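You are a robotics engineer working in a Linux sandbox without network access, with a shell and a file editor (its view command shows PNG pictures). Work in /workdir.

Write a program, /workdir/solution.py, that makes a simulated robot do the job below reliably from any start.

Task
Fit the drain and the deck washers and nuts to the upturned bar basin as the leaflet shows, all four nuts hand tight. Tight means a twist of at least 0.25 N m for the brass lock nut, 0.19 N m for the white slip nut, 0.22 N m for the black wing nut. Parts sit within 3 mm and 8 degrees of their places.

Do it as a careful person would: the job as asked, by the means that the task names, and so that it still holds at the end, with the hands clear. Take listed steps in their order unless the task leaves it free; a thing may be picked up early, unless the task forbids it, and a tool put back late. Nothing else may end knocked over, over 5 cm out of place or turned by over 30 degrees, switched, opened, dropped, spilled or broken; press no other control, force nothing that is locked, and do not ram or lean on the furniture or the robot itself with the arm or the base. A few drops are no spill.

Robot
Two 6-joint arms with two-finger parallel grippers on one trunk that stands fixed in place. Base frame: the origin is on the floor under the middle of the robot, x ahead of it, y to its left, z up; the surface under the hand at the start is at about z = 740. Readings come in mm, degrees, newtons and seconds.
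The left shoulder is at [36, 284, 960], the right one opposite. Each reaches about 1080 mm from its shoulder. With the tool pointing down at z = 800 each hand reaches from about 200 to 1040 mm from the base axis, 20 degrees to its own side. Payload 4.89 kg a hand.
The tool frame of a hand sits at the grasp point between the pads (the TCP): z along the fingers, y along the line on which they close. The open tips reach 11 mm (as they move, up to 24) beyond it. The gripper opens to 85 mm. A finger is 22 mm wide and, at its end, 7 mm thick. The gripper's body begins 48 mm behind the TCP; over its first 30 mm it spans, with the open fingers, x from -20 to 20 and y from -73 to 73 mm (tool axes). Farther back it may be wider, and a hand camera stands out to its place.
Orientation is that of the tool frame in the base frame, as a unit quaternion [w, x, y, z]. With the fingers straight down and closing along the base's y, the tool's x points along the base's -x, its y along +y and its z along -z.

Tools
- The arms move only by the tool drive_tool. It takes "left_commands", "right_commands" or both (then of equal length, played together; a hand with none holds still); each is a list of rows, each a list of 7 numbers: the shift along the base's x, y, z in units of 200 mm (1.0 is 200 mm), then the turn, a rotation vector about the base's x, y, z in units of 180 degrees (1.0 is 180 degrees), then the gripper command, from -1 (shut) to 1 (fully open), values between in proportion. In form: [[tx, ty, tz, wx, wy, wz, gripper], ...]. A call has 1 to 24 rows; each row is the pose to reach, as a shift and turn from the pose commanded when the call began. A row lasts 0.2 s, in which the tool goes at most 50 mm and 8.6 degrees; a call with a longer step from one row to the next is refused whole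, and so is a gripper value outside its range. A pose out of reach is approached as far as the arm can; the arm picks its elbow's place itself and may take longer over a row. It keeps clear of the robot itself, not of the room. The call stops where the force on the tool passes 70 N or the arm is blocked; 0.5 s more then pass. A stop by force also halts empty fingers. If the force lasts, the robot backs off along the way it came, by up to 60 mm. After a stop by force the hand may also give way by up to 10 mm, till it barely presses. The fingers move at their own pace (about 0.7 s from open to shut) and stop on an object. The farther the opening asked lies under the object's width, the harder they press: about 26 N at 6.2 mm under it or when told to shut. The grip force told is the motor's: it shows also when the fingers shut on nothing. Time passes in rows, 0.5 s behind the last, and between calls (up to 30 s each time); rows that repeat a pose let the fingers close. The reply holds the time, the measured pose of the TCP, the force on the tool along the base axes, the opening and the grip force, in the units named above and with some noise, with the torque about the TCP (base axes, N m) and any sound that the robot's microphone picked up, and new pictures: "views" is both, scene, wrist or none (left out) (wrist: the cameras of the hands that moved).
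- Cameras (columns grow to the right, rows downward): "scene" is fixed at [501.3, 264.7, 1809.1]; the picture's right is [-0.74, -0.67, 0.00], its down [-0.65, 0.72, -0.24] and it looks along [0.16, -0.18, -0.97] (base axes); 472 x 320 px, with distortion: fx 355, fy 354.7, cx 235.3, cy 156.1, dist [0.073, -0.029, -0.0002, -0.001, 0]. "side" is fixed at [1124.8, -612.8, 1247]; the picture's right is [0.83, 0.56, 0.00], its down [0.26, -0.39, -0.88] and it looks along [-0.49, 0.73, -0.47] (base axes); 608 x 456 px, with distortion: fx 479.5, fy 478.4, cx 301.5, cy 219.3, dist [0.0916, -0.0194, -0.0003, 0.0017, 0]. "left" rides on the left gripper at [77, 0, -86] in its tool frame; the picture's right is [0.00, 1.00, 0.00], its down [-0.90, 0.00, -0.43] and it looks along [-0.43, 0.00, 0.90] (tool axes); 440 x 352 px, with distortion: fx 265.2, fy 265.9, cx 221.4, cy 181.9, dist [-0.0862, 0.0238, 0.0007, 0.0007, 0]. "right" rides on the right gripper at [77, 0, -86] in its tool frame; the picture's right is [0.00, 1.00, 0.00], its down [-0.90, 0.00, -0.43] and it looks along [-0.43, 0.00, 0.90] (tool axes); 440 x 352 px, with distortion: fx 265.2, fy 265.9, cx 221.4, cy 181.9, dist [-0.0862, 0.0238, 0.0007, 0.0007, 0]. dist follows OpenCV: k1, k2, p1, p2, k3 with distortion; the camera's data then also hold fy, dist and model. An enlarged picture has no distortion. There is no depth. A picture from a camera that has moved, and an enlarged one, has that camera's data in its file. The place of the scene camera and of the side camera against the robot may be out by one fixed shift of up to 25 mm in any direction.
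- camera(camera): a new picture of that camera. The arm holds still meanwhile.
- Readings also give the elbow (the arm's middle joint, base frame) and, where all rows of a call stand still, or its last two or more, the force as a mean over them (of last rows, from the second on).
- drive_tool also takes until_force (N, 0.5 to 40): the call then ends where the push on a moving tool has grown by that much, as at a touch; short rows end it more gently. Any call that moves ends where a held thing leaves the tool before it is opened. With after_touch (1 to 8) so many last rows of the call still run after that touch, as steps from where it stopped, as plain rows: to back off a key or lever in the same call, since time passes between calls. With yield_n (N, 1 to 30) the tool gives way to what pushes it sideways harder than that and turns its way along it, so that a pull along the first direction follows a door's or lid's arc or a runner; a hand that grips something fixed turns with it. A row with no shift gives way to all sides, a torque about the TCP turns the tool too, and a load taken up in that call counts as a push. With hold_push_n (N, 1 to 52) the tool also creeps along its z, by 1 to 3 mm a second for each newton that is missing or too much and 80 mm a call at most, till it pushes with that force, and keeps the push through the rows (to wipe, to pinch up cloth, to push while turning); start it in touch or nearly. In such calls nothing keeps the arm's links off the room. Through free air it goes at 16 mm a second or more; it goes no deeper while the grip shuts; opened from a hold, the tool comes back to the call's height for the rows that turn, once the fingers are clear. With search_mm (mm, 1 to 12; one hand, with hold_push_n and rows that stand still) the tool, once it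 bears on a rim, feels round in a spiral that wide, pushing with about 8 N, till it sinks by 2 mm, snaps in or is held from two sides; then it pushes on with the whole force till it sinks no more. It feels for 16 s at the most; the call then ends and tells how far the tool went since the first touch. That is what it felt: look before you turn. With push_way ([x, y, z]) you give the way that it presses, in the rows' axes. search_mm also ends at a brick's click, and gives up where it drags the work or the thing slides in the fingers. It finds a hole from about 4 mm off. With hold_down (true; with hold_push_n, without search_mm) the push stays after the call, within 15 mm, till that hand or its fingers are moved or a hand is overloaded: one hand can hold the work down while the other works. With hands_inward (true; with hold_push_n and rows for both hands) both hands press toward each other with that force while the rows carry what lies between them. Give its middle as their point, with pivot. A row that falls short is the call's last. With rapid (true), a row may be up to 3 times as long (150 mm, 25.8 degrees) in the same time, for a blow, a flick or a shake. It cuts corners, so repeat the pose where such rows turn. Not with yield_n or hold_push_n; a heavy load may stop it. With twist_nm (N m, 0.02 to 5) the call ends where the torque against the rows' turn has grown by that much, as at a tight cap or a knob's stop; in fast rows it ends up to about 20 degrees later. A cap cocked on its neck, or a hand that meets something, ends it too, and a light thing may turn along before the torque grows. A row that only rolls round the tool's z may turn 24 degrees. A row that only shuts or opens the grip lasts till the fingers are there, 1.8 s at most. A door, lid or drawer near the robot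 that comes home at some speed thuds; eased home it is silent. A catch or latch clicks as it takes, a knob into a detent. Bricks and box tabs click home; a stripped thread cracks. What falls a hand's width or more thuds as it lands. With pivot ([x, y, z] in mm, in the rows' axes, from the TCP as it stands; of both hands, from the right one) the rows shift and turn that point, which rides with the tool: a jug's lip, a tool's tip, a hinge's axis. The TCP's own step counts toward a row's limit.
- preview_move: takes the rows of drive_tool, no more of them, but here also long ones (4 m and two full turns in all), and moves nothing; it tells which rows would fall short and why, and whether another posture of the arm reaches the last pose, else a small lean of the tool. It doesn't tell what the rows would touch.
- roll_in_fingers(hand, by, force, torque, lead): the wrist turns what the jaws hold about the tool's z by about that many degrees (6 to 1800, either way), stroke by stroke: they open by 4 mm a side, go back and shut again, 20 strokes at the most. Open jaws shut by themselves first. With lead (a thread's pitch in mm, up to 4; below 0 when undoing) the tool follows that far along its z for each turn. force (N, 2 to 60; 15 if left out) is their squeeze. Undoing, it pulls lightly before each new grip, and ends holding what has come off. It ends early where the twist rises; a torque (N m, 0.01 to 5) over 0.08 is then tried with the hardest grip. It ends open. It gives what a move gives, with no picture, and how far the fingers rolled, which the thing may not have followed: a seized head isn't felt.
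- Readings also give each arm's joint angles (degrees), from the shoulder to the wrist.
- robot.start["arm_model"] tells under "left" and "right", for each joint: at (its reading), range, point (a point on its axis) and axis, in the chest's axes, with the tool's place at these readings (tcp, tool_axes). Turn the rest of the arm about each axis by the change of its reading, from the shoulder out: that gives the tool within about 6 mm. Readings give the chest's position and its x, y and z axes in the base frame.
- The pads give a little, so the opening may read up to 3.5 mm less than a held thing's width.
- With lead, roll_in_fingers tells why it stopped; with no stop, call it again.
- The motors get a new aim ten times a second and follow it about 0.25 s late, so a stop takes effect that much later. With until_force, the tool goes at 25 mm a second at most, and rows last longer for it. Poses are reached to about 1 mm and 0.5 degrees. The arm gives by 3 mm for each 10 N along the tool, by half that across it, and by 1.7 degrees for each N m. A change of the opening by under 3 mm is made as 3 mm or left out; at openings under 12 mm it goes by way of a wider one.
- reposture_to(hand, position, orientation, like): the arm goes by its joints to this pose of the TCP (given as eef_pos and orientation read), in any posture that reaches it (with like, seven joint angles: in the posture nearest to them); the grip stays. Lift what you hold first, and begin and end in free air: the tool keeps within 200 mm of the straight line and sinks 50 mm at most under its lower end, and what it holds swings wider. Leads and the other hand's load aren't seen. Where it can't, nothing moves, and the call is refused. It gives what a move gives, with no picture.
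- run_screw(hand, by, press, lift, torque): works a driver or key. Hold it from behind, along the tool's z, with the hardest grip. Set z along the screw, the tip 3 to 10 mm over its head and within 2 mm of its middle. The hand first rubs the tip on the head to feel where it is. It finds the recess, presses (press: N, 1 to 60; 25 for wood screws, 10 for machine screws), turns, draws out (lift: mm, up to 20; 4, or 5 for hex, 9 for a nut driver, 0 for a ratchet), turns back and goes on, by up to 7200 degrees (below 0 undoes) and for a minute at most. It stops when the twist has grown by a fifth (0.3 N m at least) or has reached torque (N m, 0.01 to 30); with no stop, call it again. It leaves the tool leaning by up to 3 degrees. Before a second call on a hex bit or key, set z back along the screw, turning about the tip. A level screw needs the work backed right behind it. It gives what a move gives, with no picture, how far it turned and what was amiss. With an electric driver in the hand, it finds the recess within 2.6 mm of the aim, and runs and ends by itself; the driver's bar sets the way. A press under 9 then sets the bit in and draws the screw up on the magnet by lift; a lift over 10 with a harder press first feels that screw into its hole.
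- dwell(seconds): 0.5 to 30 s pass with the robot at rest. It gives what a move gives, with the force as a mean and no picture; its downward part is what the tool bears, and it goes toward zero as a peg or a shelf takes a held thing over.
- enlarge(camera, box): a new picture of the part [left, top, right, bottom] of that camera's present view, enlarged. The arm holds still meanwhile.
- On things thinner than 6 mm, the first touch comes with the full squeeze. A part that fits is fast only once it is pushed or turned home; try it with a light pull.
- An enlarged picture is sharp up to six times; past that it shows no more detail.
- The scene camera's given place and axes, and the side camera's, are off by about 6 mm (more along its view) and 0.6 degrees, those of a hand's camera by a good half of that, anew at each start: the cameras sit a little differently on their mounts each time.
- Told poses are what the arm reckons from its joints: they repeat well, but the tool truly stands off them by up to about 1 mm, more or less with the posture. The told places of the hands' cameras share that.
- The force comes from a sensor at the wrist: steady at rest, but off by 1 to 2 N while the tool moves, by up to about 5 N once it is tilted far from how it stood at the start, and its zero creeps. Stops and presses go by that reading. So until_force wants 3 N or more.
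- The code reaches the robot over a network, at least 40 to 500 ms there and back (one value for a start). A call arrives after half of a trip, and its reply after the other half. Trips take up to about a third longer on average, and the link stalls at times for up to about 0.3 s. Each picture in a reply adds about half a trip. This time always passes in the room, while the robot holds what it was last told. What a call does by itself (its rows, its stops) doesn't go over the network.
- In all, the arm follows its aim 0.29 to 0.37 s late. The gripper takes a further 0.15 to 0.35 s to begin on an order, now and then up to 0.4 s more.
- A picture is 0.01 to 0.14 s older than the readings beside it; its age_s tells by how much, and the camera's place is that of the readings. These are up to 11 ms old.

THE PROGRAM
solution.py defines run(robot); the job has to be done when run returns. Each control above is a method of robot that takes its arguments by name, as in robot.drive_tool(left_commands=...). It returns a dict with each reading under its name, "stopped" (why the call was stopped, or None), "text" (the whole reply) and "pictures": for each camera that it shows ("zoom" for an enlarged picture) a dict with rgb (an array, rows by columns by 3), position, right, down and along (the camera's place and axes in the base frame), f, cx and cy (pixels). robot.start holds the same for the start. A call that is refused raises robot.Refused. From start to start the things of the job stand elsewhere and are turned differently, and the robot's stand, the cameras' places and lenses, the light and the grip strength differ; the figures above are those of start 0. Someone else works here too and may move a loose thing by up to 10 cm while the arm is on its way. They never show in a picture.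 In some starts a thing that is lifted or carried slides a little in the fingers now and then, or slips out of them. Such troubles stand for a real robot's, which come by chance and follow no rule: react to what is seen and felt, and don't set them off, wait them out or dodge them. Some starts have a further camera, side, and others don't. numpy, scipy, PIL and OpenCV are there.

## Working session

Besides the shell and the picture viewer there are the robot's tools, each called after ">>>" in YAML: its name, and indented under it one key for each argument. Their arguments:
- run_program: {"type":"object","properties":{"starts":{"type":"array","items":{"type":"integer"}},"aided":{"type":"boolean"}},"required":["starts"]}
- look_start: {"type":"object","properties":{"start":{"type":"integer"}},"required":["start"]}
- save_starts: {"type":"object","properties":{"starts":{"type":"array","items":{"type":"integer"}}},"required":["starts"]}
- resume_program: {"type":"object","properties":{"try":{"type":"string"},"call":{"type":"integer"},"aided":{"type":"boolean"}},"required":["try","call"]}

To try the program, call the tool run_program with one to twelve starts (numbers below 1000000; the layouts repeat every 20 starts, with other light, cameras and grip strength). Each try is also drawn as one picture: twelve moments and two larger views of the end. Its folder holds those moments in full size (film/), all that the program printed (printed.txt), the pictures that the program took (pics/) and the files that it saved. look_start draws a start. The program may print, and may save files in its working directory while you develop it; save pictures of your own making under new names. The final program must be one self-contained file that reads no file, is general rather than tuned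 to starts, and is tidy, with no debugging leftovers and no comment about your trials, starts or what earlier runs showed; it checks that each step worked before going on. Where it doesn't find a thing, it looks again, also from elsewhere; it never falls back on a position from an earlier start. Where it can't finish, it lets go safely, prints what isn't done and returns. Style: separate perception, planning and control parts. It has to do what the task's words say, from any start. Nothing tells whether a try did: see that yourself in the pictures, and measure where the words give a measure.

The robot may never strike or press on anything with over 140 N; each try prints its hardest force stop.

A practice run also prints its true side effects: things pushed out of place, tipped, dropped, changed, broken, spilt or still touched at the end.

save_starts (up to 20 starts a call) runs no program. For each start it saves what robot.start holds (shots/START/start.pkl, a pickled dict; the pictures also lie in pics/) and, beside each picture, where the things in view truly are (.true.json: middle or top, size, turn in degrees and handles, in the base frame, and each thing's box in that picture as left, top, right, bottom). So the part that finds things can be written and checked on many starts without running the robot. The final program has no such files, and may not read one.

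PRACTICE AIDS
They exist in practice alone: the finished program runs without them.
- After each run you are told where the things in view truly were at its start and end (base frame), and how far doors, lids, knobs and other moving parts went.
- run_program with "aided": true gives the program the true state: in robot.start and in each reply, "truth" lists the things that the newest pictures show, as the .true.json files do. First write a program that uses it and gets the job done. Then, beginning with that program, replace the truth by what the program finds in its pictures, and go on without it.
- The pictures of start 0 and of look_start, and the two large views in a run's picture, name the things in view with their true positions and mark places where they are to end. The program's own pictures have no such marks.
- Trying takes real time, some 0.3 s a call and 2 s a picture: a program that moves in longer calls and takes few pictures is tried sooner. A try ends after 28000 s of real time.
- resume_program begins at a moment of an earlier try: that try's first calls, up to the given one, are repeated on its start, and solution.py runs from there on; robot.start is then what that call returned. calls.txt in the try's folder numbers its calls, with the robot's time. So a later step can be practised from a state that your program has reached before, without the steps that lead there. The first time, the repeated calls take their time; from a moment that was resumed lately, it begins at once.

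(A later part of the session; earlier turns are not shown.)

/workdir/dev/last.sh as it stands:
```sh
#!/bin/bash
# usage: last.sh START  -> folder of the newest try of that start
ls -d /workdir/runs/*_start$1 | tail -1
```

>>> run_program:
  starts: [1,3,19]

```text
start 1: the program crashed; ended at 4 s after 3 calls; force stops 0; side effects: none; picture: runs/008_start1/film.png
truly, at the start (base frame, mm): upturned bar basin middle [730.0, 91.0, 822.0], turned -94.0 degrees; black drain gasket middle [600.0, 360.0, 754.0], turned -90.0 degrees; red friction ring middle [698.0, 358.0, 753.0], turned -88.0 degrees; white tailpiece washer middle [518.0, 303.0, 746.0], turned 131.0 degrees; chrome tailpiece middle [610.0, -204.0, 790.0], turned 140.0 degrees; steel deck washer middle [608.0, -130.0, 753.0], turned -90.0 degrees; steel deck washer middle [676.0, -130.0, 753.0], turned -90.0 degrees; brass lock nut middle [779.0, 513.0, 746.0], turned 179.0 degrees; white slip nut middle [633.0, -337.0, 748.0], turned -139.0 degrees; black wing nut middle [620.0, 507.0, 758.0], turned 54.0 degrees; black wing nut middle [748.0, -233.0, 758.0], turned -131.0 degrees
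truly, at the end (base frame, mm): upturned bar basin middle [730.0, 91.0, 822.0], turned -94.0 degrees; black drain gasket middle [600.0, 360.0, 754.0], turned -90.0 degrees; red friction ring middle [698.0, 358.0, 753.0], turned -88.0 degrees; white tailpiece washer middle [518.0, 303.0, 746.0], turned 131.0 degrees; chrome tailpiece middle [610.0, -204.0, 790.0], turned 140.0 degrees; steel deck washer middle [608.0, -130.0, 753.0], turned -90.0 degrees; steel deck washer middle [676.0, -130.0, 753.0], turned -90.0 degrees; brass lock nut middle [779.0, 513.0, 746.0], turned 179.0 degrees; white slip nut middle [633.0, -337.0, 748.0], turned -139.0 degrees; black wing nut middle [620.0, 507.0, 758.0], turned 54.0 degrees; black wing nut middle [748.0, -233.0, 758.0], turned -131.0 degrees
Traceback (most recent call last):
  File "solution.py", line 941, in run
    b.survey(); debug('missing',[k.name for k in b.missing()],len(b.scene.loose),b.scene.rails,time.time()-t)
    ~~~~~~~~^^
  File "solution.py", line 888, in survey
    self.scan(patch)
    ~~~~~~~~~^^^^^^^
  File "solution.py", line 837, in scan
    view = arm.snap(WIDE_BOX)
  File "solution.py", line 753, in snap
    self._read(self.robot.enlarge(camera=self.side, box=[int(round(edge)) for edge in box]))
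    ~~~~~~~~~~^^^^^^^^^^^^^^^^^^^^^^^^^^^^^^^^^^^^^^^^^^^^^^^^^^^^^^^^^^^^^^^^^^^^^^^^^^^^^^
  File "solution.py", line 703, in _read
    self.pose = Pose(reading("eef_pos"), Rotation.from_quat(np.roll(reading("orientation"), -1)).as_matrix())
                     ~~~~~~~^^^^^^^^^^^
  File "solution.py", line 700, in reading
    return np.array(reply[f"{self.side}_{name}"], float)
                    ~~~~~^^^^^^^^^^^^^^^^^^^^^^^
KeyError: 'left_eef_pos'

start 3: the program crashed; ended at 4 s after 3 calls; force stops 0; side effects: none; picture: runs/008_start3/film.png
truly, at the start (base frame, mm): upturned bar basin middle [718.0, 96.0, 822.0], turned 98.0 degrees; black drain gasket middle [600.0, 360.0, 754.0], turned -90.0 degrees; red friction ring middle [690.0, 360.0, 753.0], turned -90.0 degrees; white tailpiece washer middle [707.0, 479.0, 754.0], turned -107.0 degrees; chrome tailpiece middle [645.0, -323.0, 790.0], turned -93.0 degrees; steel deck washer middle [608.0, -130.0, 753.0], turned -90.0 degrees; steel deck washer middle [676.0, -130.0, 753.0], turned -90.0 degrees; brass lock nut middle [738.0, 498.0, 746.0], turned 69.0 degrees; white slip nut middle [723.0, -210.0, 748.0], turned -66.0 degrees; black wing nut middle [856.0, 351.0, 758.0], turned 167.0 degrees; black wing nut middle [897.0, -234.0, 758.0], turned 120.0 degrees
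truly, at the end (base frame, mm): upturned bar basin middle [718.0, 96.0, 822.0], turned 98.0 degrees; black drain gasket middle [600.0, 360.0, 754.0], turned -90.0 degrees; red friction ring middle [690.0, 360.0, 753.0], turned -90.0 degrees; white tailpiece washer middle [707.0, 479.0, 754.0], turned -107.0 degrees; chrome tailpiece middle [645.0, -323.0, 790.0], turned -93.0 degrees; steel deck washer middle [608.0, -130.0, 753.0], turned -90.0 degrees; steel deck washer middle [676.0, -130.0, 753.0], turned -90.0 degrees; brass lock nut middle [738.0, 498.0, 746.0], turned 69.0 degrees; white slip nut middle [723.0, -210.0, 748.0], turned -66.0 degrees; black wing nut middle [856.0, 351.0, 758.0], turned 167.0 degrees; black wing nut middle [897.0, -234.0, 758.0], turned 120.0 degrees
Traceback (most recent call last):
  File "solution.py", line 941, in run
    b.survey(); debug('missing',[k.name for k in b.missing()],len(b.scene.loose),b.scene.rails,time.time()-t)
    ~~~~~~~~^^
  File "solution.py", line 888, in survey
    self.scan(patch)
    ~~~~~~~~~^^^^^^^
  File "solution.py", line 837, in scan
    view = arm.snap(WIDE_BOX)
  File "solution.py", line 753, in snap
    self._read(self.robot.enlarge(camera=self.side, box=[int(round(edge)) for edge in box]))
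    ~~~~~~~~~~^^^^^^^^^^^^^^^^^^^^^^^^^^^^^^^^^^^^^^^^^^^^^^^^^^^^^^^^^^^^^^^^^^^^^^^^^^^^^^
  File "solution.py", line 703, in _read
    self.pose = Pose(reading("eef_pos"), Rotation.from_quat(np.roll(reading("orientation"), -1)).as_matrix())
                     ~~~~~~~^^^^^^^^^^^
  File "solution.py", line 700, in reading
    return np.array(reply[f"{self.side}_{name}"], float)
                    ~~~~~^^^^^^^^^^^^^^^^^^^^^^^
KeyError: 'left_eef_pos'

start 19: the program crashed; ended at 4 s after 3 calls; force stops 0; side effects: none; picture: runs/008_start19/film.png
truly, at the start (base frame, mm): upturned bar basin middle [742.0, 102.0, 822.0], turned -83.0 degrees; black drain gasket middle [650.0, 360.0, 754.0], turned -90.0 degrees; red friction ring middle [740.0, 360.0, 753.0], turned -90.0 degrees; white tailpiece washer middle [746.0, 345.0, 760.0], turned 133.0 degrees; chrome tailpiece middle [805.0, -154.0, 790.0], turned 71.0 degrees; steel deck washer middle [655.0, -126.0, 753.0], turned -94.0 degrees; steel deck washer middle [726.0, -130.0, 753.0], turned -90.0 degrees; brass lock nut middle [714.0, 468.0, 746.0], turned 94.0 degrees; white slip nut middle [882.0, -244.0, 748.0], turned -151.0 degrees; black wing nut middle [866.0, 461.0, 758.0], turned 154.0 degrees; black wing nut middle [560.0, -223.0, 758.0], turned -26.0 degrees
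truly, at the end (base frame, mm): upturned bar basin middle [742.0, 102.0, 822.0], turned -83.0 degrees; black drain gasket middle [650.0, 360.0, 754.0], turned -90.0 degrees; red friction ring middle [740.0, 360.0, 753.0], turned -90.0 degrees; white tailpiece washer middle [746.0, 345.0, 760.0], turned 133.0 degrees; chrome tailpiece middle [805.0, -154.0, 790.0], turned 71.0 degrees; steel deck washer middle [655.0, -126.0, 753.0], turned -94.0 degrees; steel deck washer middle [726.0, -130.0, 753.0], turned -90.0 degrees; brass lock nut middle [714.0, 468.0, 746.0], turned 94.0 degrees; white slip nut middle [882.0, -244.0, 748.0], turned -151.0 degrees; black wing nut middle [866.0, 461.0, 758.0], turned 154.0 degrees; black wing nut middle [560.0, -223.0, 758.0], turned -26.0 degrees
Traceback (most recent call last):
  File "solution.py", line 941, in run
    b.survey(); debug('missing',[k.name for k in b.missing()],len(b.scene.loose),b.scene.rails,time.time()-t)
    ~~~~~~~~^^
  File "solution.py", line 888, in survey
    self.scan(patch)
    ~~~~~~~~~^^^^^^^
  File "solution.py", line 837, in scan
    view = arm.snap(WIDE_BOX)
  File "solution.py", line 753, in snap
    self._read(self.robot.enlarge(camera=self.side, box=[int(round(edge)) for edge in box]))
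    ~~~~~~~~~~^^^^^^^^^^^^^^^^^^^^^^^^^^^^^^^^^^^^^^^^^^^^^^^^^^^^^^^^^^^^^^^^^^^^^^^^^^^^^^
  File "solution.py", line 703, in _read
    self.pose = Pose(reading("eef_pos"), Rotation.from_quat(np.roll(reading("orientation"), -1)).as_matrix())
                     ~~~~~~~^^^^^^^^^^^
  File "solution.py", line 700, in reading
    return np.array(reply[f"{self.side}_{name}"], float)
                    ~~~~~^^^^^^^^^^^^^^^^^^^^^^^
KeyError: 'left_eef_pos'
```

```bash
cd /workdir; for s in 1 3 19; do cut -c1-250 $(dev/last.sh $s)/printed.txt; done
```

```text
Traceback (most recent call last):
  File "solution.py", line 941, in run
    b.survey(); debug('missing',[k.name for k in b.missing()],len(b.scene.loose),b.scene.rails,time.time()-t)
    ~~~~~~~~^^
  File "solution.py", line 888, in survey
    self.scan(patch)
    ~~~~~~~~~^^^^^^^
  File "solution.py", line 837, in scan
    view = arm.snap(WIDE_BOX)
  File "solution.py", line 753, in snap
    self._read(self.robot.enlarge(camera=self.side, box=[int(round(edge)) for edge in box]))
    ~~~~~~~~~~^^^^^^^^^^^^^^^^^^^^^^^^^^^^^^^^^^^^^^^^^^^^^^^^^^^^^^^^^^^^^^^^^^^^^^^^^^^^^^
  File "solution.py", line 703, in _read
    self.pose = Pose(reading("eef_pos"), Rotation.from_quat(np.roll(reading("orientation"), -1)).as_matrix())
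                     ~~~~~~~^^^^^^^^^^^
  File "solution.py", line 700, in reading
    return np.array(reply[f"{self.side}_{name}"], float)
                    ~~~~~^^^^^^^^^^^^^^^^^^^^^^^
KeyError: 'left_eef_pos'
Traceback (most recent call last):
  File "solution.py", line 941, in run
    b.survey(); debug('missing',[k.name for k in b.missing()],len(b.scene.loose),b.scene.rails,time.time()-t)
    ~~~~~~~~^^
  File "solution.py", line 888, in survey
    self.scan(patch)
    ~~~~~~~~~^^^^^^^
  File "solution.py", line 837, in scan
    view = arm.snap(WIDE_BOX)
  File "solution.py", line 753, in snap
    self._read(self.robot.enlarge(camera=self.side, box=[int(round(edge)) for edge in box]))
    ~~~~~~~~~~^^^^^^^^^^^^^^^^^^^^^^^^^^^^^^^^^^^^^^^^^^^^^^^^^^^^^^^^^^^^^^^^^^^^^^^^^^^^^^
  File "solution.py", line 703, in _read
    self.pose = Pose(reading("eef_pos"), Rotation.from_quat(np.roll(reading("orientation"), -1)).as_matrix())
                     ~~~~~~~^^^^^^^^^^^
  File "solution.py", line 700, in reading
    return np.array(reply[f"{self.side}_{name}"], float)
                    ~~~~~^^^^^^^^^^^^^^^^^^^^^^^
KeyError: 'left_eef_pos'
Traceback (most recent call last):
  File "solution.py", line 941, in run
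    b.survey(); debug('missing',[k.name for k in b.missing()],len(b.scene.loose),b.scene.rails,time.time()-t)
    ~~~~~~~~^^
  File "solution.py", line 888, in survey
    self.scan(patch)
    ~~~~~~~~~^^^^^^^
  File "solution.py", line 837, in scan
    view = arm.snap(WIDE_BOX)
  File "solution.py", line 753, in snap
    self._read(self.robot.enlarge(camera=self.side, box=[int(round(edge)) for edge in box]))
    ~~~~~~~~~~^^^^^^^^^^^^^^^^^^^^^^^^^^^^^^^^^^^^^^^^^^^^^^^^^^^^^^^^^^^^^^^^^^^^^^^^^^^^^^
  File "solution.py", line 703, in _read
    self.pose = Pose(reading("eef_pos"), Rotation.from_quat(np.roll(reading("orientation"), -1)).as_matrix())
                     ~~~~~~~^^^^^^^^^^^
  File "solution.py", line 700, in reading
    return np.array(reply[f"{self.side}_{name}"], float)
                    ~~~~~^^^^^^^^^^^^^^^^^^^^^^^
KeyError: 'left_eef_pos'
```

```bash
cd /workdir && ls -la . src dev && cat src/00_head.py src/10_geometry.py src/20_perception.py
```

```text
.:
total 88
drwxr-xr-x 10 agent agent  4096 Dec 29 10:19 .
drwxr-xr-x 22 root  root   4096 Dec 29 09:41 ..
drwxr-xr-x  2 agent agent  4096 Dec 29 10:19 __pycache__
drwxr-xr-x  2 agent agent  4096 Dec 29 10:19 dev
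drwxr-xr-x  2 agent agent  4096 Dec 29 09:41 pics
drwxr-xr-x 29 agent agent  4096 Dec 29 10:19 runs
drwxr-xr-x 22 agent agent  4096 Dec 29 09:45 shots
-rw-r--r--  1 agent agent 45223 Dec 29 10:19 solution.py
drwxr-xr-x  2 agent agent  4096 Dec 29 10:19 src
drwxr-xr-x  3 agent agent  4096 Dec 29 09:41 start0
drwxr-xr-x  2 agent agent  4096 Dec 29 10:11 tmp

dev:
total 88
drwxr-xr-x  2 agent agent 4096 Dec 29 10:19 .
drwxr-xr-x 10 agent agent 4096 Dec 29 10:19 ..
-rw-r--r--  1 agent agent 2285 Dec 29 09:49 base.py
-rwxr-xr-x  1 agent agent  110 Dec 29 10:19 build.sh
-rw-r--r--  1 agent agent  819 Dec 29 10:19 dbg.py
-rw-r--r--  1 agent agent 1396 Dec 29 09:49 e1.py
-rw-r--r--  1 agent agent 1685 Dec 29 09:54 e2.py
-rw-r--r--  1 agent agent 1019 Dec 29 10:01 e3.py
-rw-r--r--  1 agent agent 1786 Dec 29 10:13 e4.py
-rw-r--r--  1 agent agent  243 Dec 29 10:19 e5.py
-rw-r--r--  1 agent agent 1085 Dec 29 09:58 fit0.py
-rw-r--r--  1 agent agent 3151 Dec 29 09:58 fit1.py
-rw-r--r--  1 agent agent 3238 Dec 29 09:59 fit2.py
-rw-r--r--  1 agent agent 2607 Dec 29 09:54 kin0.py
-rwxr-xr-x  1 agent agent  118 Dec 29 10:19 last.sh
-rw-r--r--  1 agent agent  201 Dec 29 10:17 lib.py
-rw-r--r--  1 agent agent  701 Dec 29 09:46 list.py
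-rw-r--r--  1 agent agent  653 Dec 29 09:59 m1.py
lrwxrwxrwx  1 agent agent    7 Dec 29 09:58 runs -> ../runs
-rw-r--r--  1 agent agent  419 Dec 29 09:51 sheet.py
lrwxrwxrwx  1 agent agent    8 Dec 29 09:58 shots -> ../shots
-rw-r--r--  1 agent agent  691 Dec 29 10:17 t_kin.py
-rw-r--r--  1 agent agent  840 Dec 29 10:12 t_rows.py
-rw-r--r--  1 agent agent 1739 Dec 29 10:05 t_survey.py
lrwxrwxrwx  1 agent agent    6 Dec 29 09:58 tmp -> ../tmp

src:
total 60
drwxr-xr-x  2 agent agent  4096 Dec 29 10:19 .
drwxr-xr-x 10 agent agent  4096 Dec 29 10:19 ..
-rw-r--r--  1 agent agent  2452 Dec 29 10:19 00_head.py
-rw-r--r--  1 agent agent  2053 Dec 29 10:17 10_geometry.py
-rw-r--r--  1 agent agent 15346 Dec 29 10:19 20_perception.py
-rw-r--r--  1 agent agent 11862 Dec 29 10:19 30_planning.py
-rw-r--r--  1 agent agent  4711 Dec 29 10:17 40_control.py
-rw-r--r--  1 agent agent  7737 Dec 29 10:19 50_job.py
"""Fit the deck washers, the wing nuts and the drain to an upturned bar basin, as its leaflet shows.

The file has five parts: the catalogue of things, geometry, perception, planning and control,
and at the end the job that ties them together.  Lengths are in mm and angles in degrees.
"""
import re
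from dataclasses import dataclass, field
from functools import lru_cache
from itertools import combinations, product

import cv2
import numpy as np
from scipy.optimize import least_squares
from scipy.spatial.transform import Rotation

# ======================================================================================
# Catalogue
# ======================================================================================

TABLE_Z = 740.0
RAIL_HEIGHT, RAIL_HALF_WIDTH = 12.0, 14.0

# The basin, about its drain: u runs toward the tap shanks, v across; heights are over the table.
DECK_U, DECK_V, DECK_HEIGHT = (-123.0, 207.0), 160.0, 8.0
BOWL_U, BOWL_V, BOWL_HEIGHT = 102.0, 143.0, 128.0
SHANK_U, SHANK_V = 166.8, 75.0
DRAIN_RIM = 3.0         # the rim stands this far over the bore


@dataclass(frozen=True, eq=False)
class Kind:
    """A round thing.  Its place is the middle of its top face."""
    name: str
    edges: tuple            # radii of the edges of the top face
    face: float             # a radius at which the face shows its colour
    tint: str
    height: float
    radius: float           # where it is widest
    width: float = 0.0      # where it is gripped
    depth: float = 0.0      # how far the finger tips go below the top face
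    on_rail: bool = False


DECK_WASHER = Kind("steel deck washer", (21.0, 11.1), 16.0, "steel", 2.0, 21.0, 42.0, 6.0, True)
WING_NUT = Kind("black wing nut", (15.0, 10.9), 13.0, "black", 36.0, 22.0, 30.0, 16.0)
GASKET = Kind("black drain gasket", (29.0, 23.45), 26.2, "black", 4.0, 29.0, 58.0, 7.5, True)
RED_RING = Kind("red friction ring", (29.0, 23.5), 26.2, "red", 2.0, 29.0, 58.0, 6.0, True)
LOCK_NUT = Kind("brass lock nut", (28.5, 24.4), 26.4, "brass", 13.0, 29.5, 57.0, 9.5)
TAIL_WASHER = Kind("white tailpiece washer", (15.0, 12.9), 14.0, "white", 12.0, 18.0, 30.0, 6.0)
TAILPIECE = Kind("chrome tailpiece", (18.4, 16.4), 17.4, "chrome", 100.0, 21.0, 37.0, 28.0)
SLIP_NUT = Kind("white slip nut", (27.0, 19.4), 23.2, "white", 17.0, 28.0, 54.0, 12.0)
DRAIN = Kind("drain", (12.9,), 16.0, "steel bore", 161.0, 22.5)
SHANK = Kind("tap shank", (6.45,), 8.2, "brass bore", 36.0, 10.5)


# ======================================================================================
# Geometry
# ======================================================================================

UP = np.array([0.0, 0.0, 1.0])


def unit(vector):
    vector = np.asarray(vector, float)
    return vector / np.linalg.norm(vector, axis=-1, keepdims=True)


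def rotation(rotvec):
    return cv2.Rodrigues(np.radians(np.asarray(rotvec, float)))[0]


def rotvec_of(matrix):
    return Rotation.from_matrix(matrix).as_rotvec(degrees=True)


def angle_between(a, b):
    return float(np.degrees(np.arctan2(np.linalg.norm(np.cross(a, b)), np.dot(a, b))))


def swing(a, b):
    """The smallest rotation that takes direction a to direction b."""
    normal = np.cross(a, b)
    if np.linalg.norm(normal) < 1e-9:
        return np.eye(3)
    return rotation(unit(normal) * angle_between(a, b))


def heading(vector):
    return float(np.degrees(np.arctan2(vector[1], vector[0])))


def direction(yaw):
    return np.array([np.cos(np.radians(yaw)), np.sin(np.radians(yaw)), 0.0])


def wrap(angle, period=360.0):
    return (angle + period / 2) % period - period / 2


def flat_distance(a, b):
    return float(np.hypot(a[0] - b[0], a[1] - b[1]))


def tool_axes(yaw, pitch=0.0):
    """The tool pointing down, its fingers raised by pitch toward yaw, its camera trailing."""
    return rotation(yaw * UP) @ rotation([0.0, -pitch, 0.0]) @ np.diag([-1.0, 1.0, -1.0])


@dataclass(frozen=True, eq=False)
class Pose:
    """A frame: its origin and its axes (as columns) in the base frame."""
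    p: np.ndarray
    R: np.ndarray

    def to_base(self, points):
        return np.asarray(points, float) @ self.R.T + self.p

    def to_local(self, points):
        return (np.asarray(points, float) - self.p) @ self.R

    def shifted(self, by):
        return Pose(self.p + by, self.R)

    def turned(self, matrix, about):
        return Pose(about + matrix @ (self.p - about), matrix @ self.R)

    @property
    def yaw(self):
        return heading(self.R[:, 1]) - 90.0


# ======================================================================================
# Perception
# ======================================================================================

@dataclass(eq=False)
class Ring:
    """A round thing as it was seen: the middle and the outward normal of its top face."""
    kind: Kind
    centre: np.ndarray
    axis: np.ndarray = field(default_factory=UP.copy)
    support: float = 0.0    # the share of its edges that the picture shows
    wings: float = 0.0      # the heading of a wing nut's wings

    @property
    def foot(self):
        return self.centre - self.kind.height * self.axis

    @property
    def tilt(self):
        return angle_between(self.axis, UP)

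    def circle(self, radius, count=96, below=0.0):
        """Points and tangents of a circle about its axis."""
        turn = np.linspace(0.0, 2 * np.pi, count, endpoint=False)
        frame = swing(UP, self.axis)
        spokes = np.c_[np.cos(turn), np.sin(turn), 0 * turn] @ frame.T
        return self.centre - below * self.axis + radius * spokes, np.cross(self.axis, spokes)


class View:
    """An enlarged (hence undistorted) picture and the place of its camera."""

    def __init__(self, picture, correction=np.zeros(6)):
        left, _, right = np.linalg.svd(np.array([picture["right"], picture["down"], picture["along"]]).T)
        self.told = Pose(np.array(picture["position"], float), left @ right)
        self.focal = float(picture["f"])
        self.middle = np.array([picture["cx"], picture["cy"]], float)
        self.rgb = np.asarray(picture["rgb"], np.float32)
        self.correct(correction)
        smooth = cv2.GaussianBlur(np.sqrt(self.rgb + 4.0), (0, 0), 1.0)
        self.slopes = [cv2.Sobel(smooth, cv2.CV_32F, dx, 1 - dx) / 8 for dx in (1, 0)]
        self.grain = max(0.012, float(np.median(np.linalg.norm(self.slopes[0], axis=2))))

    def correct(self, correction):
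        """Apply a shift and a turn of the camera on its mount."""
        self.camera = Pose(self.told.to_base(correction[:3]), self.told.R @ rotation(correction[3:]))

    def project(self, points):
        local = self.camera.to_local(points)
        return local[..., :2] / np.maximum(local[..., 2:], 1.0) * self.focal + self.middle

    def on_level(self, pixels, z):
        """Where the rays of these pixels meet a level plane."""
        rays = np.c_[(np.asarray(pixels, float) - self.middle) / self.focal, np.ones(len(pixels))] @ self.camera.R.T
        return self.camera.p + rays * ((z - self.camera.p[2]) / np.minimum(rays[:, 2:], -0.2))

    def shows(self, pixels, margin=2.0):
        size = np.array(self.rgb.shape[1::-1]) - 1
        return np.all((pixels >= margin) & (pixels <= size - margin), axis=-1)

    def pixels_per_mm(self, point):
        return self.focal / np.linalg.norm(point - self.camera.p)

    @staticmethod
    def sample(image, pixels):
        grid = np.ascontiguousarray(pixels, np.float32)
        values = cv2.remap(image, grid if grid.ndim == 3 else grid[None], None, cv2.INTER_LINEAR,
                           borderMode=cv2.BORDER_REPLICATE)
        return values if grid.ndim == 3 else values[0]

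    def colour_at(self, points):
        return np.median(self.sample(self.rgb, self.project(points)), axis=0) + 2.0

    def slope_along(self, pixels, normals):
        """The colour gradient at these pixels, in the given directions."""
        return sum(self.sample(self.slopes[i], pixels) * normals[..., i, None] for i in range(2))

    def outline(self, ring):
        """Pixels of the ring's edges, and the edges' normals in the picture.  On a thin ring of
        one even colour, a wall that faces the camera shows its lower edge and not its upper."""
        points, tangents = map(np.vstack, zip(*(ring.circle(radius) for radius in ring.kind.edges)))
        if ring.kind.on_rail and ring.kind.tint != "steel":
            outward = np.repeat([1.0, -1.0], len(points) // 2)
            facing = outward * (np.cross(tangents, ring.axis) * unit(self.camera.p - points)).sum(axis=1)
            points = points - np.clip(facing / 0.02, 0.0, 1.0)[:, None] * ring.kind.height * ring.axis
        pixels = self.project(points)
        along = unit(self.project(points + 0.01 * tangents) - pixels + 1e-12)
        return pixels, np.c_[along[:, 1], -along[:, 0]]


def edge_points(view, ring, reach):
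    """For points round the ring's edges, the strongest edge within reach (pixels) in the picture."""
    pixels, normals = view.outline(ring)
    steps = np.linspace(-reach, reach, 21)
    strength = np.linalg.norm(view.slope_along(pixels[:, None] + steps[:, None] * normals[:, None],
                                               normals[:, None]), axis=2)
    peaks = (strength[:, 1:-1] >= strength[:, :-2]) & (strength[:, 1:-1] > strength[:, 2:])
    best = np.argmax(peaks * strength[:, 1:-1] * (1 - 0.5 * (steps[1:-1] / reach) ** 2), axis=1) + 1
    rows = np.arange(len(pixels))
    before, peak, after = (strength[rows, best + k] for k in (-1, 0, 1))
    offset = steps[best] + (steps[1] - steps[0]) * 0.5 * (before - after) / np.minimum(before - 2 * peak + after, -1e-9)
    found = pixels + np.clip(offset, -reach, reach)[:, None] * normals
    across = np.linalg.norm(view.slope_along(found, normals[:, ::-1] * [1, -1]), axis=1)
    good = peaks[rows, best - 1] & (peak > 2.5 * view.grain) & (across < 0.6 * peak) & view.shows(pixels, reach)
    return found, normals, good


def edge_misses(view, ring, edges):
    found, normals, good = edges
    return ((view.outline(ring)[0] - found) * normals).sum(axis=1)[good]


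def fit_ring(view, guess, level_doubt=5.0, tilt_doubt=0.01, reach=1.5):
    """Pull a ring onto its edges in the picture.  The doubts say how far its height (along its
    axis) and its tilt may be from the guess; reach (mm) how far its edges may be."""
    frame = swing(UP, guess.axis)
    scale = view.pixels_per_mm(guess.centre)
    noise = max(0.4, 0.1 * scale)

    def ring_at(x):
        return Ring(guess.kind, guess.centre + frame @ x[:3], frame @ rotation([x[3], x[4], 0.0]) @ UP)

    x = np.zeros(5)
    prior = np.diag(1 / np.array([20.0, 20.0, level_doubt, tilt_doubt, tilt_doubt]) ** 2)
    for share in (1.0, 1.0, 0.7, 0.5, 0.4):
        window = max(2.0, reach * share * scale)
        edges = edge_points(view, ring_at(x), window)
        if edges[2].sum() < 12:
            return Ring(guess.kind, guess.centre, guess.axis)
        misses = edge_misses(view, ring_at(x), edges)
        jacobian = np.array([edge_misses(view, ring_at(x + 0.01 * e), edges) - misses for e in np.eye(5)]).T / 0.01
        step = np.zeros(5)
        for width in (0.5 * window, 0.25 * window, max(noise, 0.15 * window)):
            weights = 0.1 / noise ** 2 / (1 + ((misses + jacobian @ step) / width) ** 2) ** 2
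            step = -np.linalg.solve(jacobian.T @ (weights[:, None] * jacobian) + prior,
                                    jacobian.T @ (weights * misses) + prior @ x)
        x = x + step
    ring = ring_at(x)
    edges = edge_points(view, ring, max(2.0, 0.6 * scale))
    ring.support = float(np.sum(np.abs(edge_misses(view, ring, edges)) < max(0.7, 0.3 * scale)) / len(edges[2]))
    return ring


def tint_matches(view, ring):
    """Whether the ring's face has the colour of its kind."""
    kind = ring.kind
    red, green, blue = view.colour_at(ring.circle(kind.face, 48)[0])
    around = view.colour_at(ring.circle(kind.radius + 7.0, 48)[0])[1]
    bore = view.colour_at(ring.circle(0.7 * kind.edges[-1], 48)[0])
    grey = blue > 0.72 * red
    yellow = blue < 0.65 * green and red < 1.7 * green
    dark_bore = bore[1] < 0.7 * green and bore[2] > 0.65 * bore[0]
    return {"black": grey and green < 0.75 * around,
            "white": grey and green > 0.85 * around,
            "steel": grey and green > 0.4 * around,
            "red": red > 1.6 * green and blue > 0.55 * green,
            "brass": yellow,
            "chrome": bore[1] < 1.1 * around,
            "steel bore": grey and dark_bore,
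            "brass bore": yellow and dark_bore}[kind.tint]


def ring_peaks(view, guess, span, count):
    """Places in the guess's plane, within span of it, where the picture has edges like the ring's."""
    cell = float(np.clip(0.8 / view.pixels_per_mm(guess.centre), 0.35, 0.9))
    half = int((span + guess.kind.edges[0] + 3) / cell)
    frame = swing(UP, guess.axis)
    across, down = np.meshgrid(*[np.arange(-half, half + 1) * cell] * 2)
    pixels = view.project(guess.centre + across[..., None] * frame[:, 0] + down[..., None] * frame[:, 1])
    plane = cv2.GaussianBlur(np.sqrt(view.sample(view.rgb, pixels) + 4.0), (0, 0), 0.9)
    dx, dy = (cv2.Sobel(plane, cv2.CV_32F, i, 1 - i) / 8 for i in (1, 0))
    doubled = np.dstack([(dx * dx - dy * dy).sum(axis=2), 2 * (dx * dy).sum(axis=2)])
    doubled *= (view.shows(pixels) / (np.linalg.norm(doubled, axis=2) + (3 * view.grain) ** 2))[..., None]

    size = int((guess.kind.edges[0] + 3) / cell)
    x, y = np.meshgrid(*[np.arange(-size, size + 1) * cell] * 2)
    band = sum(np.exp(-0.5 * ((np.hypot(x, y) - radius) / 0.5) ** 2) / radius for radius in guess.kind.edges)
    turn = 2 * np.arctan2(y, x)
    score = sum(cv2.filter2D(doubled[..., i], -1, (band * wave(turn) / band.sum()).astype(np.float32))
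                for i, wave in enumerate((np.cos, np.sin)))
    score[np.hypot(across, down) > span] = 0
    rings = []
    for _ in range(count):
        row, column = np.unravel_index(np.argmax(score), score.shape)
        if score[row, column] < 0.2:
            break
        centre = guess.centre + across[row, column] * frame[:, 0] + down[row, column] * frame[:, 1]
        rings.append(Ring(guess.kind, centre, guess.axis, float(score[row, column])))
        cv2.circle(score, (int(column), int(row)), int(0.4 * guess.kind.edges[0] / cell), 0, -1)
    return rings


def find_rings(view, guess, span, count=1, level_doubt=6.0, tilt_doubt=8.0):
    """Rings of the guess's kind near it, the clearest first.  Their support is the mean of how
    well the template matched and how much of their edges the fit found."""
    rings = []
    for peak in ring_peaks(view, guess, span, count + 2):
        if peak.support < 0.4 or not tint_matches(view, peak):
            continue
        ring = fit_ring(view, peak, level_doubt, tilt_doubt)
        ring.support = (ring.support + peak.support) / 2
        if view.shows(view.outline(ring)[0]).mean() > 0.85 and tint_matches(view, ring):
            rings.append(ring)
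    return apart(rings)[:count]


def apart(rings):
    """The clearest of the rings that are too near each other to be different things."""
    kept = []
    for ring in sorted(rings, key=lambda r: -r.support):
        if all(flat_distance(ring.centre, other.centre) > 25.0 for other in kept):
            kept.append(ring)
    return kept


def measure_ring(view, guess, span=12.0, level_doubt=3.0, tilt_doubt=0.01):
    """The ring in a close picture, or None.  Its template is tried at several distances."""
    sight = unit(guess.centre - view.camera.p)
    step = 0.5 * np.linalg.norm(guess.centre - view.camera.p) / guess.kind.edges[0]
    best = None
    for farther in (0.0, step, -step, 2.2 * step, -2.2 * step):
        for peak in ring_peaks(view, Ring(guess.kind, guess.centre + farther * sight, guess.axis), span, 2):
            ring = fit_ring(view, peak, 20.0, tilt_doubt, reach=1.0)
            if tint_matches(view, ring) and (best is None or ring.support > best.support):
                best = ring
        if best is not None and best.support > 0.7:
            break
    if best is None or best.support < 0.4:
        return None
    sight = best.centre - view.camera.p
    level = best.centre + sight * ((guess.centre - best.centre) @ best.axis) / (sight @ best.axis)
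    if np.linalg.norm(level - best.centre) < 0.5 * step:
        return fit_ring(view, Ring(best.kind, level, best.axis), level_doubt, tilt_doubt, reach=0.6)
    return best


def calibrate_camera(views, rings):
    """The shift and turn of a hand camera on its mount that make one ring, seen from several
    poses of the hand, stand in one place.  Gives them, the ring, and the miss left (mm)."""
    edges = [edge_points(view, ring, 3.0) for view, ring in zip(views, rings)]
    kind, start = rings[0].kind, np.mean([ring.centre for ring in rings], axis=0)

    def misses(x):
        for view in views:
            view.correct(x[:6])
        return [edge_misses(view, Ring(kind, start + x[6:]), found) / view.pixels_per_mm(start)
                for view, found in zip(views, edges)]

    def residuals(x):
        return np.concatenate(misses(x) + [x[:3] / 15.0, x[3:6] / 1.5])

    x = least_squares(residuals, np.zeros(9), loss="soft_l1", f_scale=0.2).x
    return x[:6], Ring(kind, start + x[6:], support=1.0), max(float(np.median(np.abs(m))) for m in misses(x))


def wing_heading(view, nut):
    """The heading of a wing nut's wings, and how clearly they show."""
    level = Ring(nut.kind, nut.centre - 2.5 * nut.axis, nut.axis)
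    shade = np.mean([view.sample(view.rgb, view.project(level.circle(radius, 120)[0]))[:, 1]
                     for radius in (18.0, 19.0, 20.0)], axis=0)
    lighter = np.maximum(shade[:60], shade[60:])
    dark = np.clip(1 - lighter / np.median(lighter), 0.0, None) ** 2
    spokes = level.circle(1.0, 120)[0][:60] - level.centre
    doubled = dark @ np.exp(2j * np.arctan2(spokes[:, 1], spokes[:, 0]))
    return float(np.degrees(np.angle(doubled)) / 2), float(np.sqrt(dark.max()))


def rail_heading(view, ring):
    """The heading of the straight edges under a ring: that of the rail on which it lies."""
    across, down = np.meshgrid(*[np.arange(-45.0, 45.0, 0.5)] * 2)
    pixels = view.project(ring.foot + np.dstack([across, down, 0 * across]))
    plane = cv2.GaussianBlur(np.sqrt(view.sample(view.rgb, pixels) + 4.0), (0, 0), 1.2)
    slope = (cv2.Sobel(plane, cv2.CV_32F, 1, 0) + 1j * cv2.Sobel(plane, cv2.CV_32F, 0, 1)).sum(axis=2)
    radius = np.hypot(across, down)
    clear = (radius > ring.kind.edges[0] + 4) | (radius < ring.kind.edges[-1] - 4)
    votes = np.abs(slope) * (clear & view.shows(pixels) & (radius < 45))
    turn = np.degrees(np.angle(slope))
    tally = [(votes * (np.abs(wrap(turn - normal, 180.0)) < 4)).sum() for normal in range(0, 180, 2)]
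    return float(wrap(2 * np.argmax(tally) + 90.0, 180.0))


def find_parts(view, floor, kinds):
    """Rings of these kinds that stand upright in a wide picture.  Where two are seen in the same
    spot, the one with a colour of its own wins."""
    height, width = view.rgb.shape[:2]
    found = []
    for kind in kinds:
        level = floor + kind.height + (RAIL_HEIGHT if kind.on_rail else 0.0)
        corners = view.on_level([[0, 0], [width, 0], [0, height], [width, height]], level)
        middle = corners.mean(axis=0)
        span = min(300.0, np.linalg.norm(corners - middle, axis=1).max())
        found += [ring for ring in find_rings(view, Ring(kind, middle), span, 2) if ring.support > 0.42]
    kept = []
    for ring in sorted(found, key=lambda r: (r.kind is TAILPIECE, -r.support)):
        near = 8.0 * view.pixels_per_mm(ring.centre)
        if all(np.linalg.norm(view.project(ring.centre) - view.project(other.centre)) > near for other in kept):
            kept.append(ring)
    return kept
```

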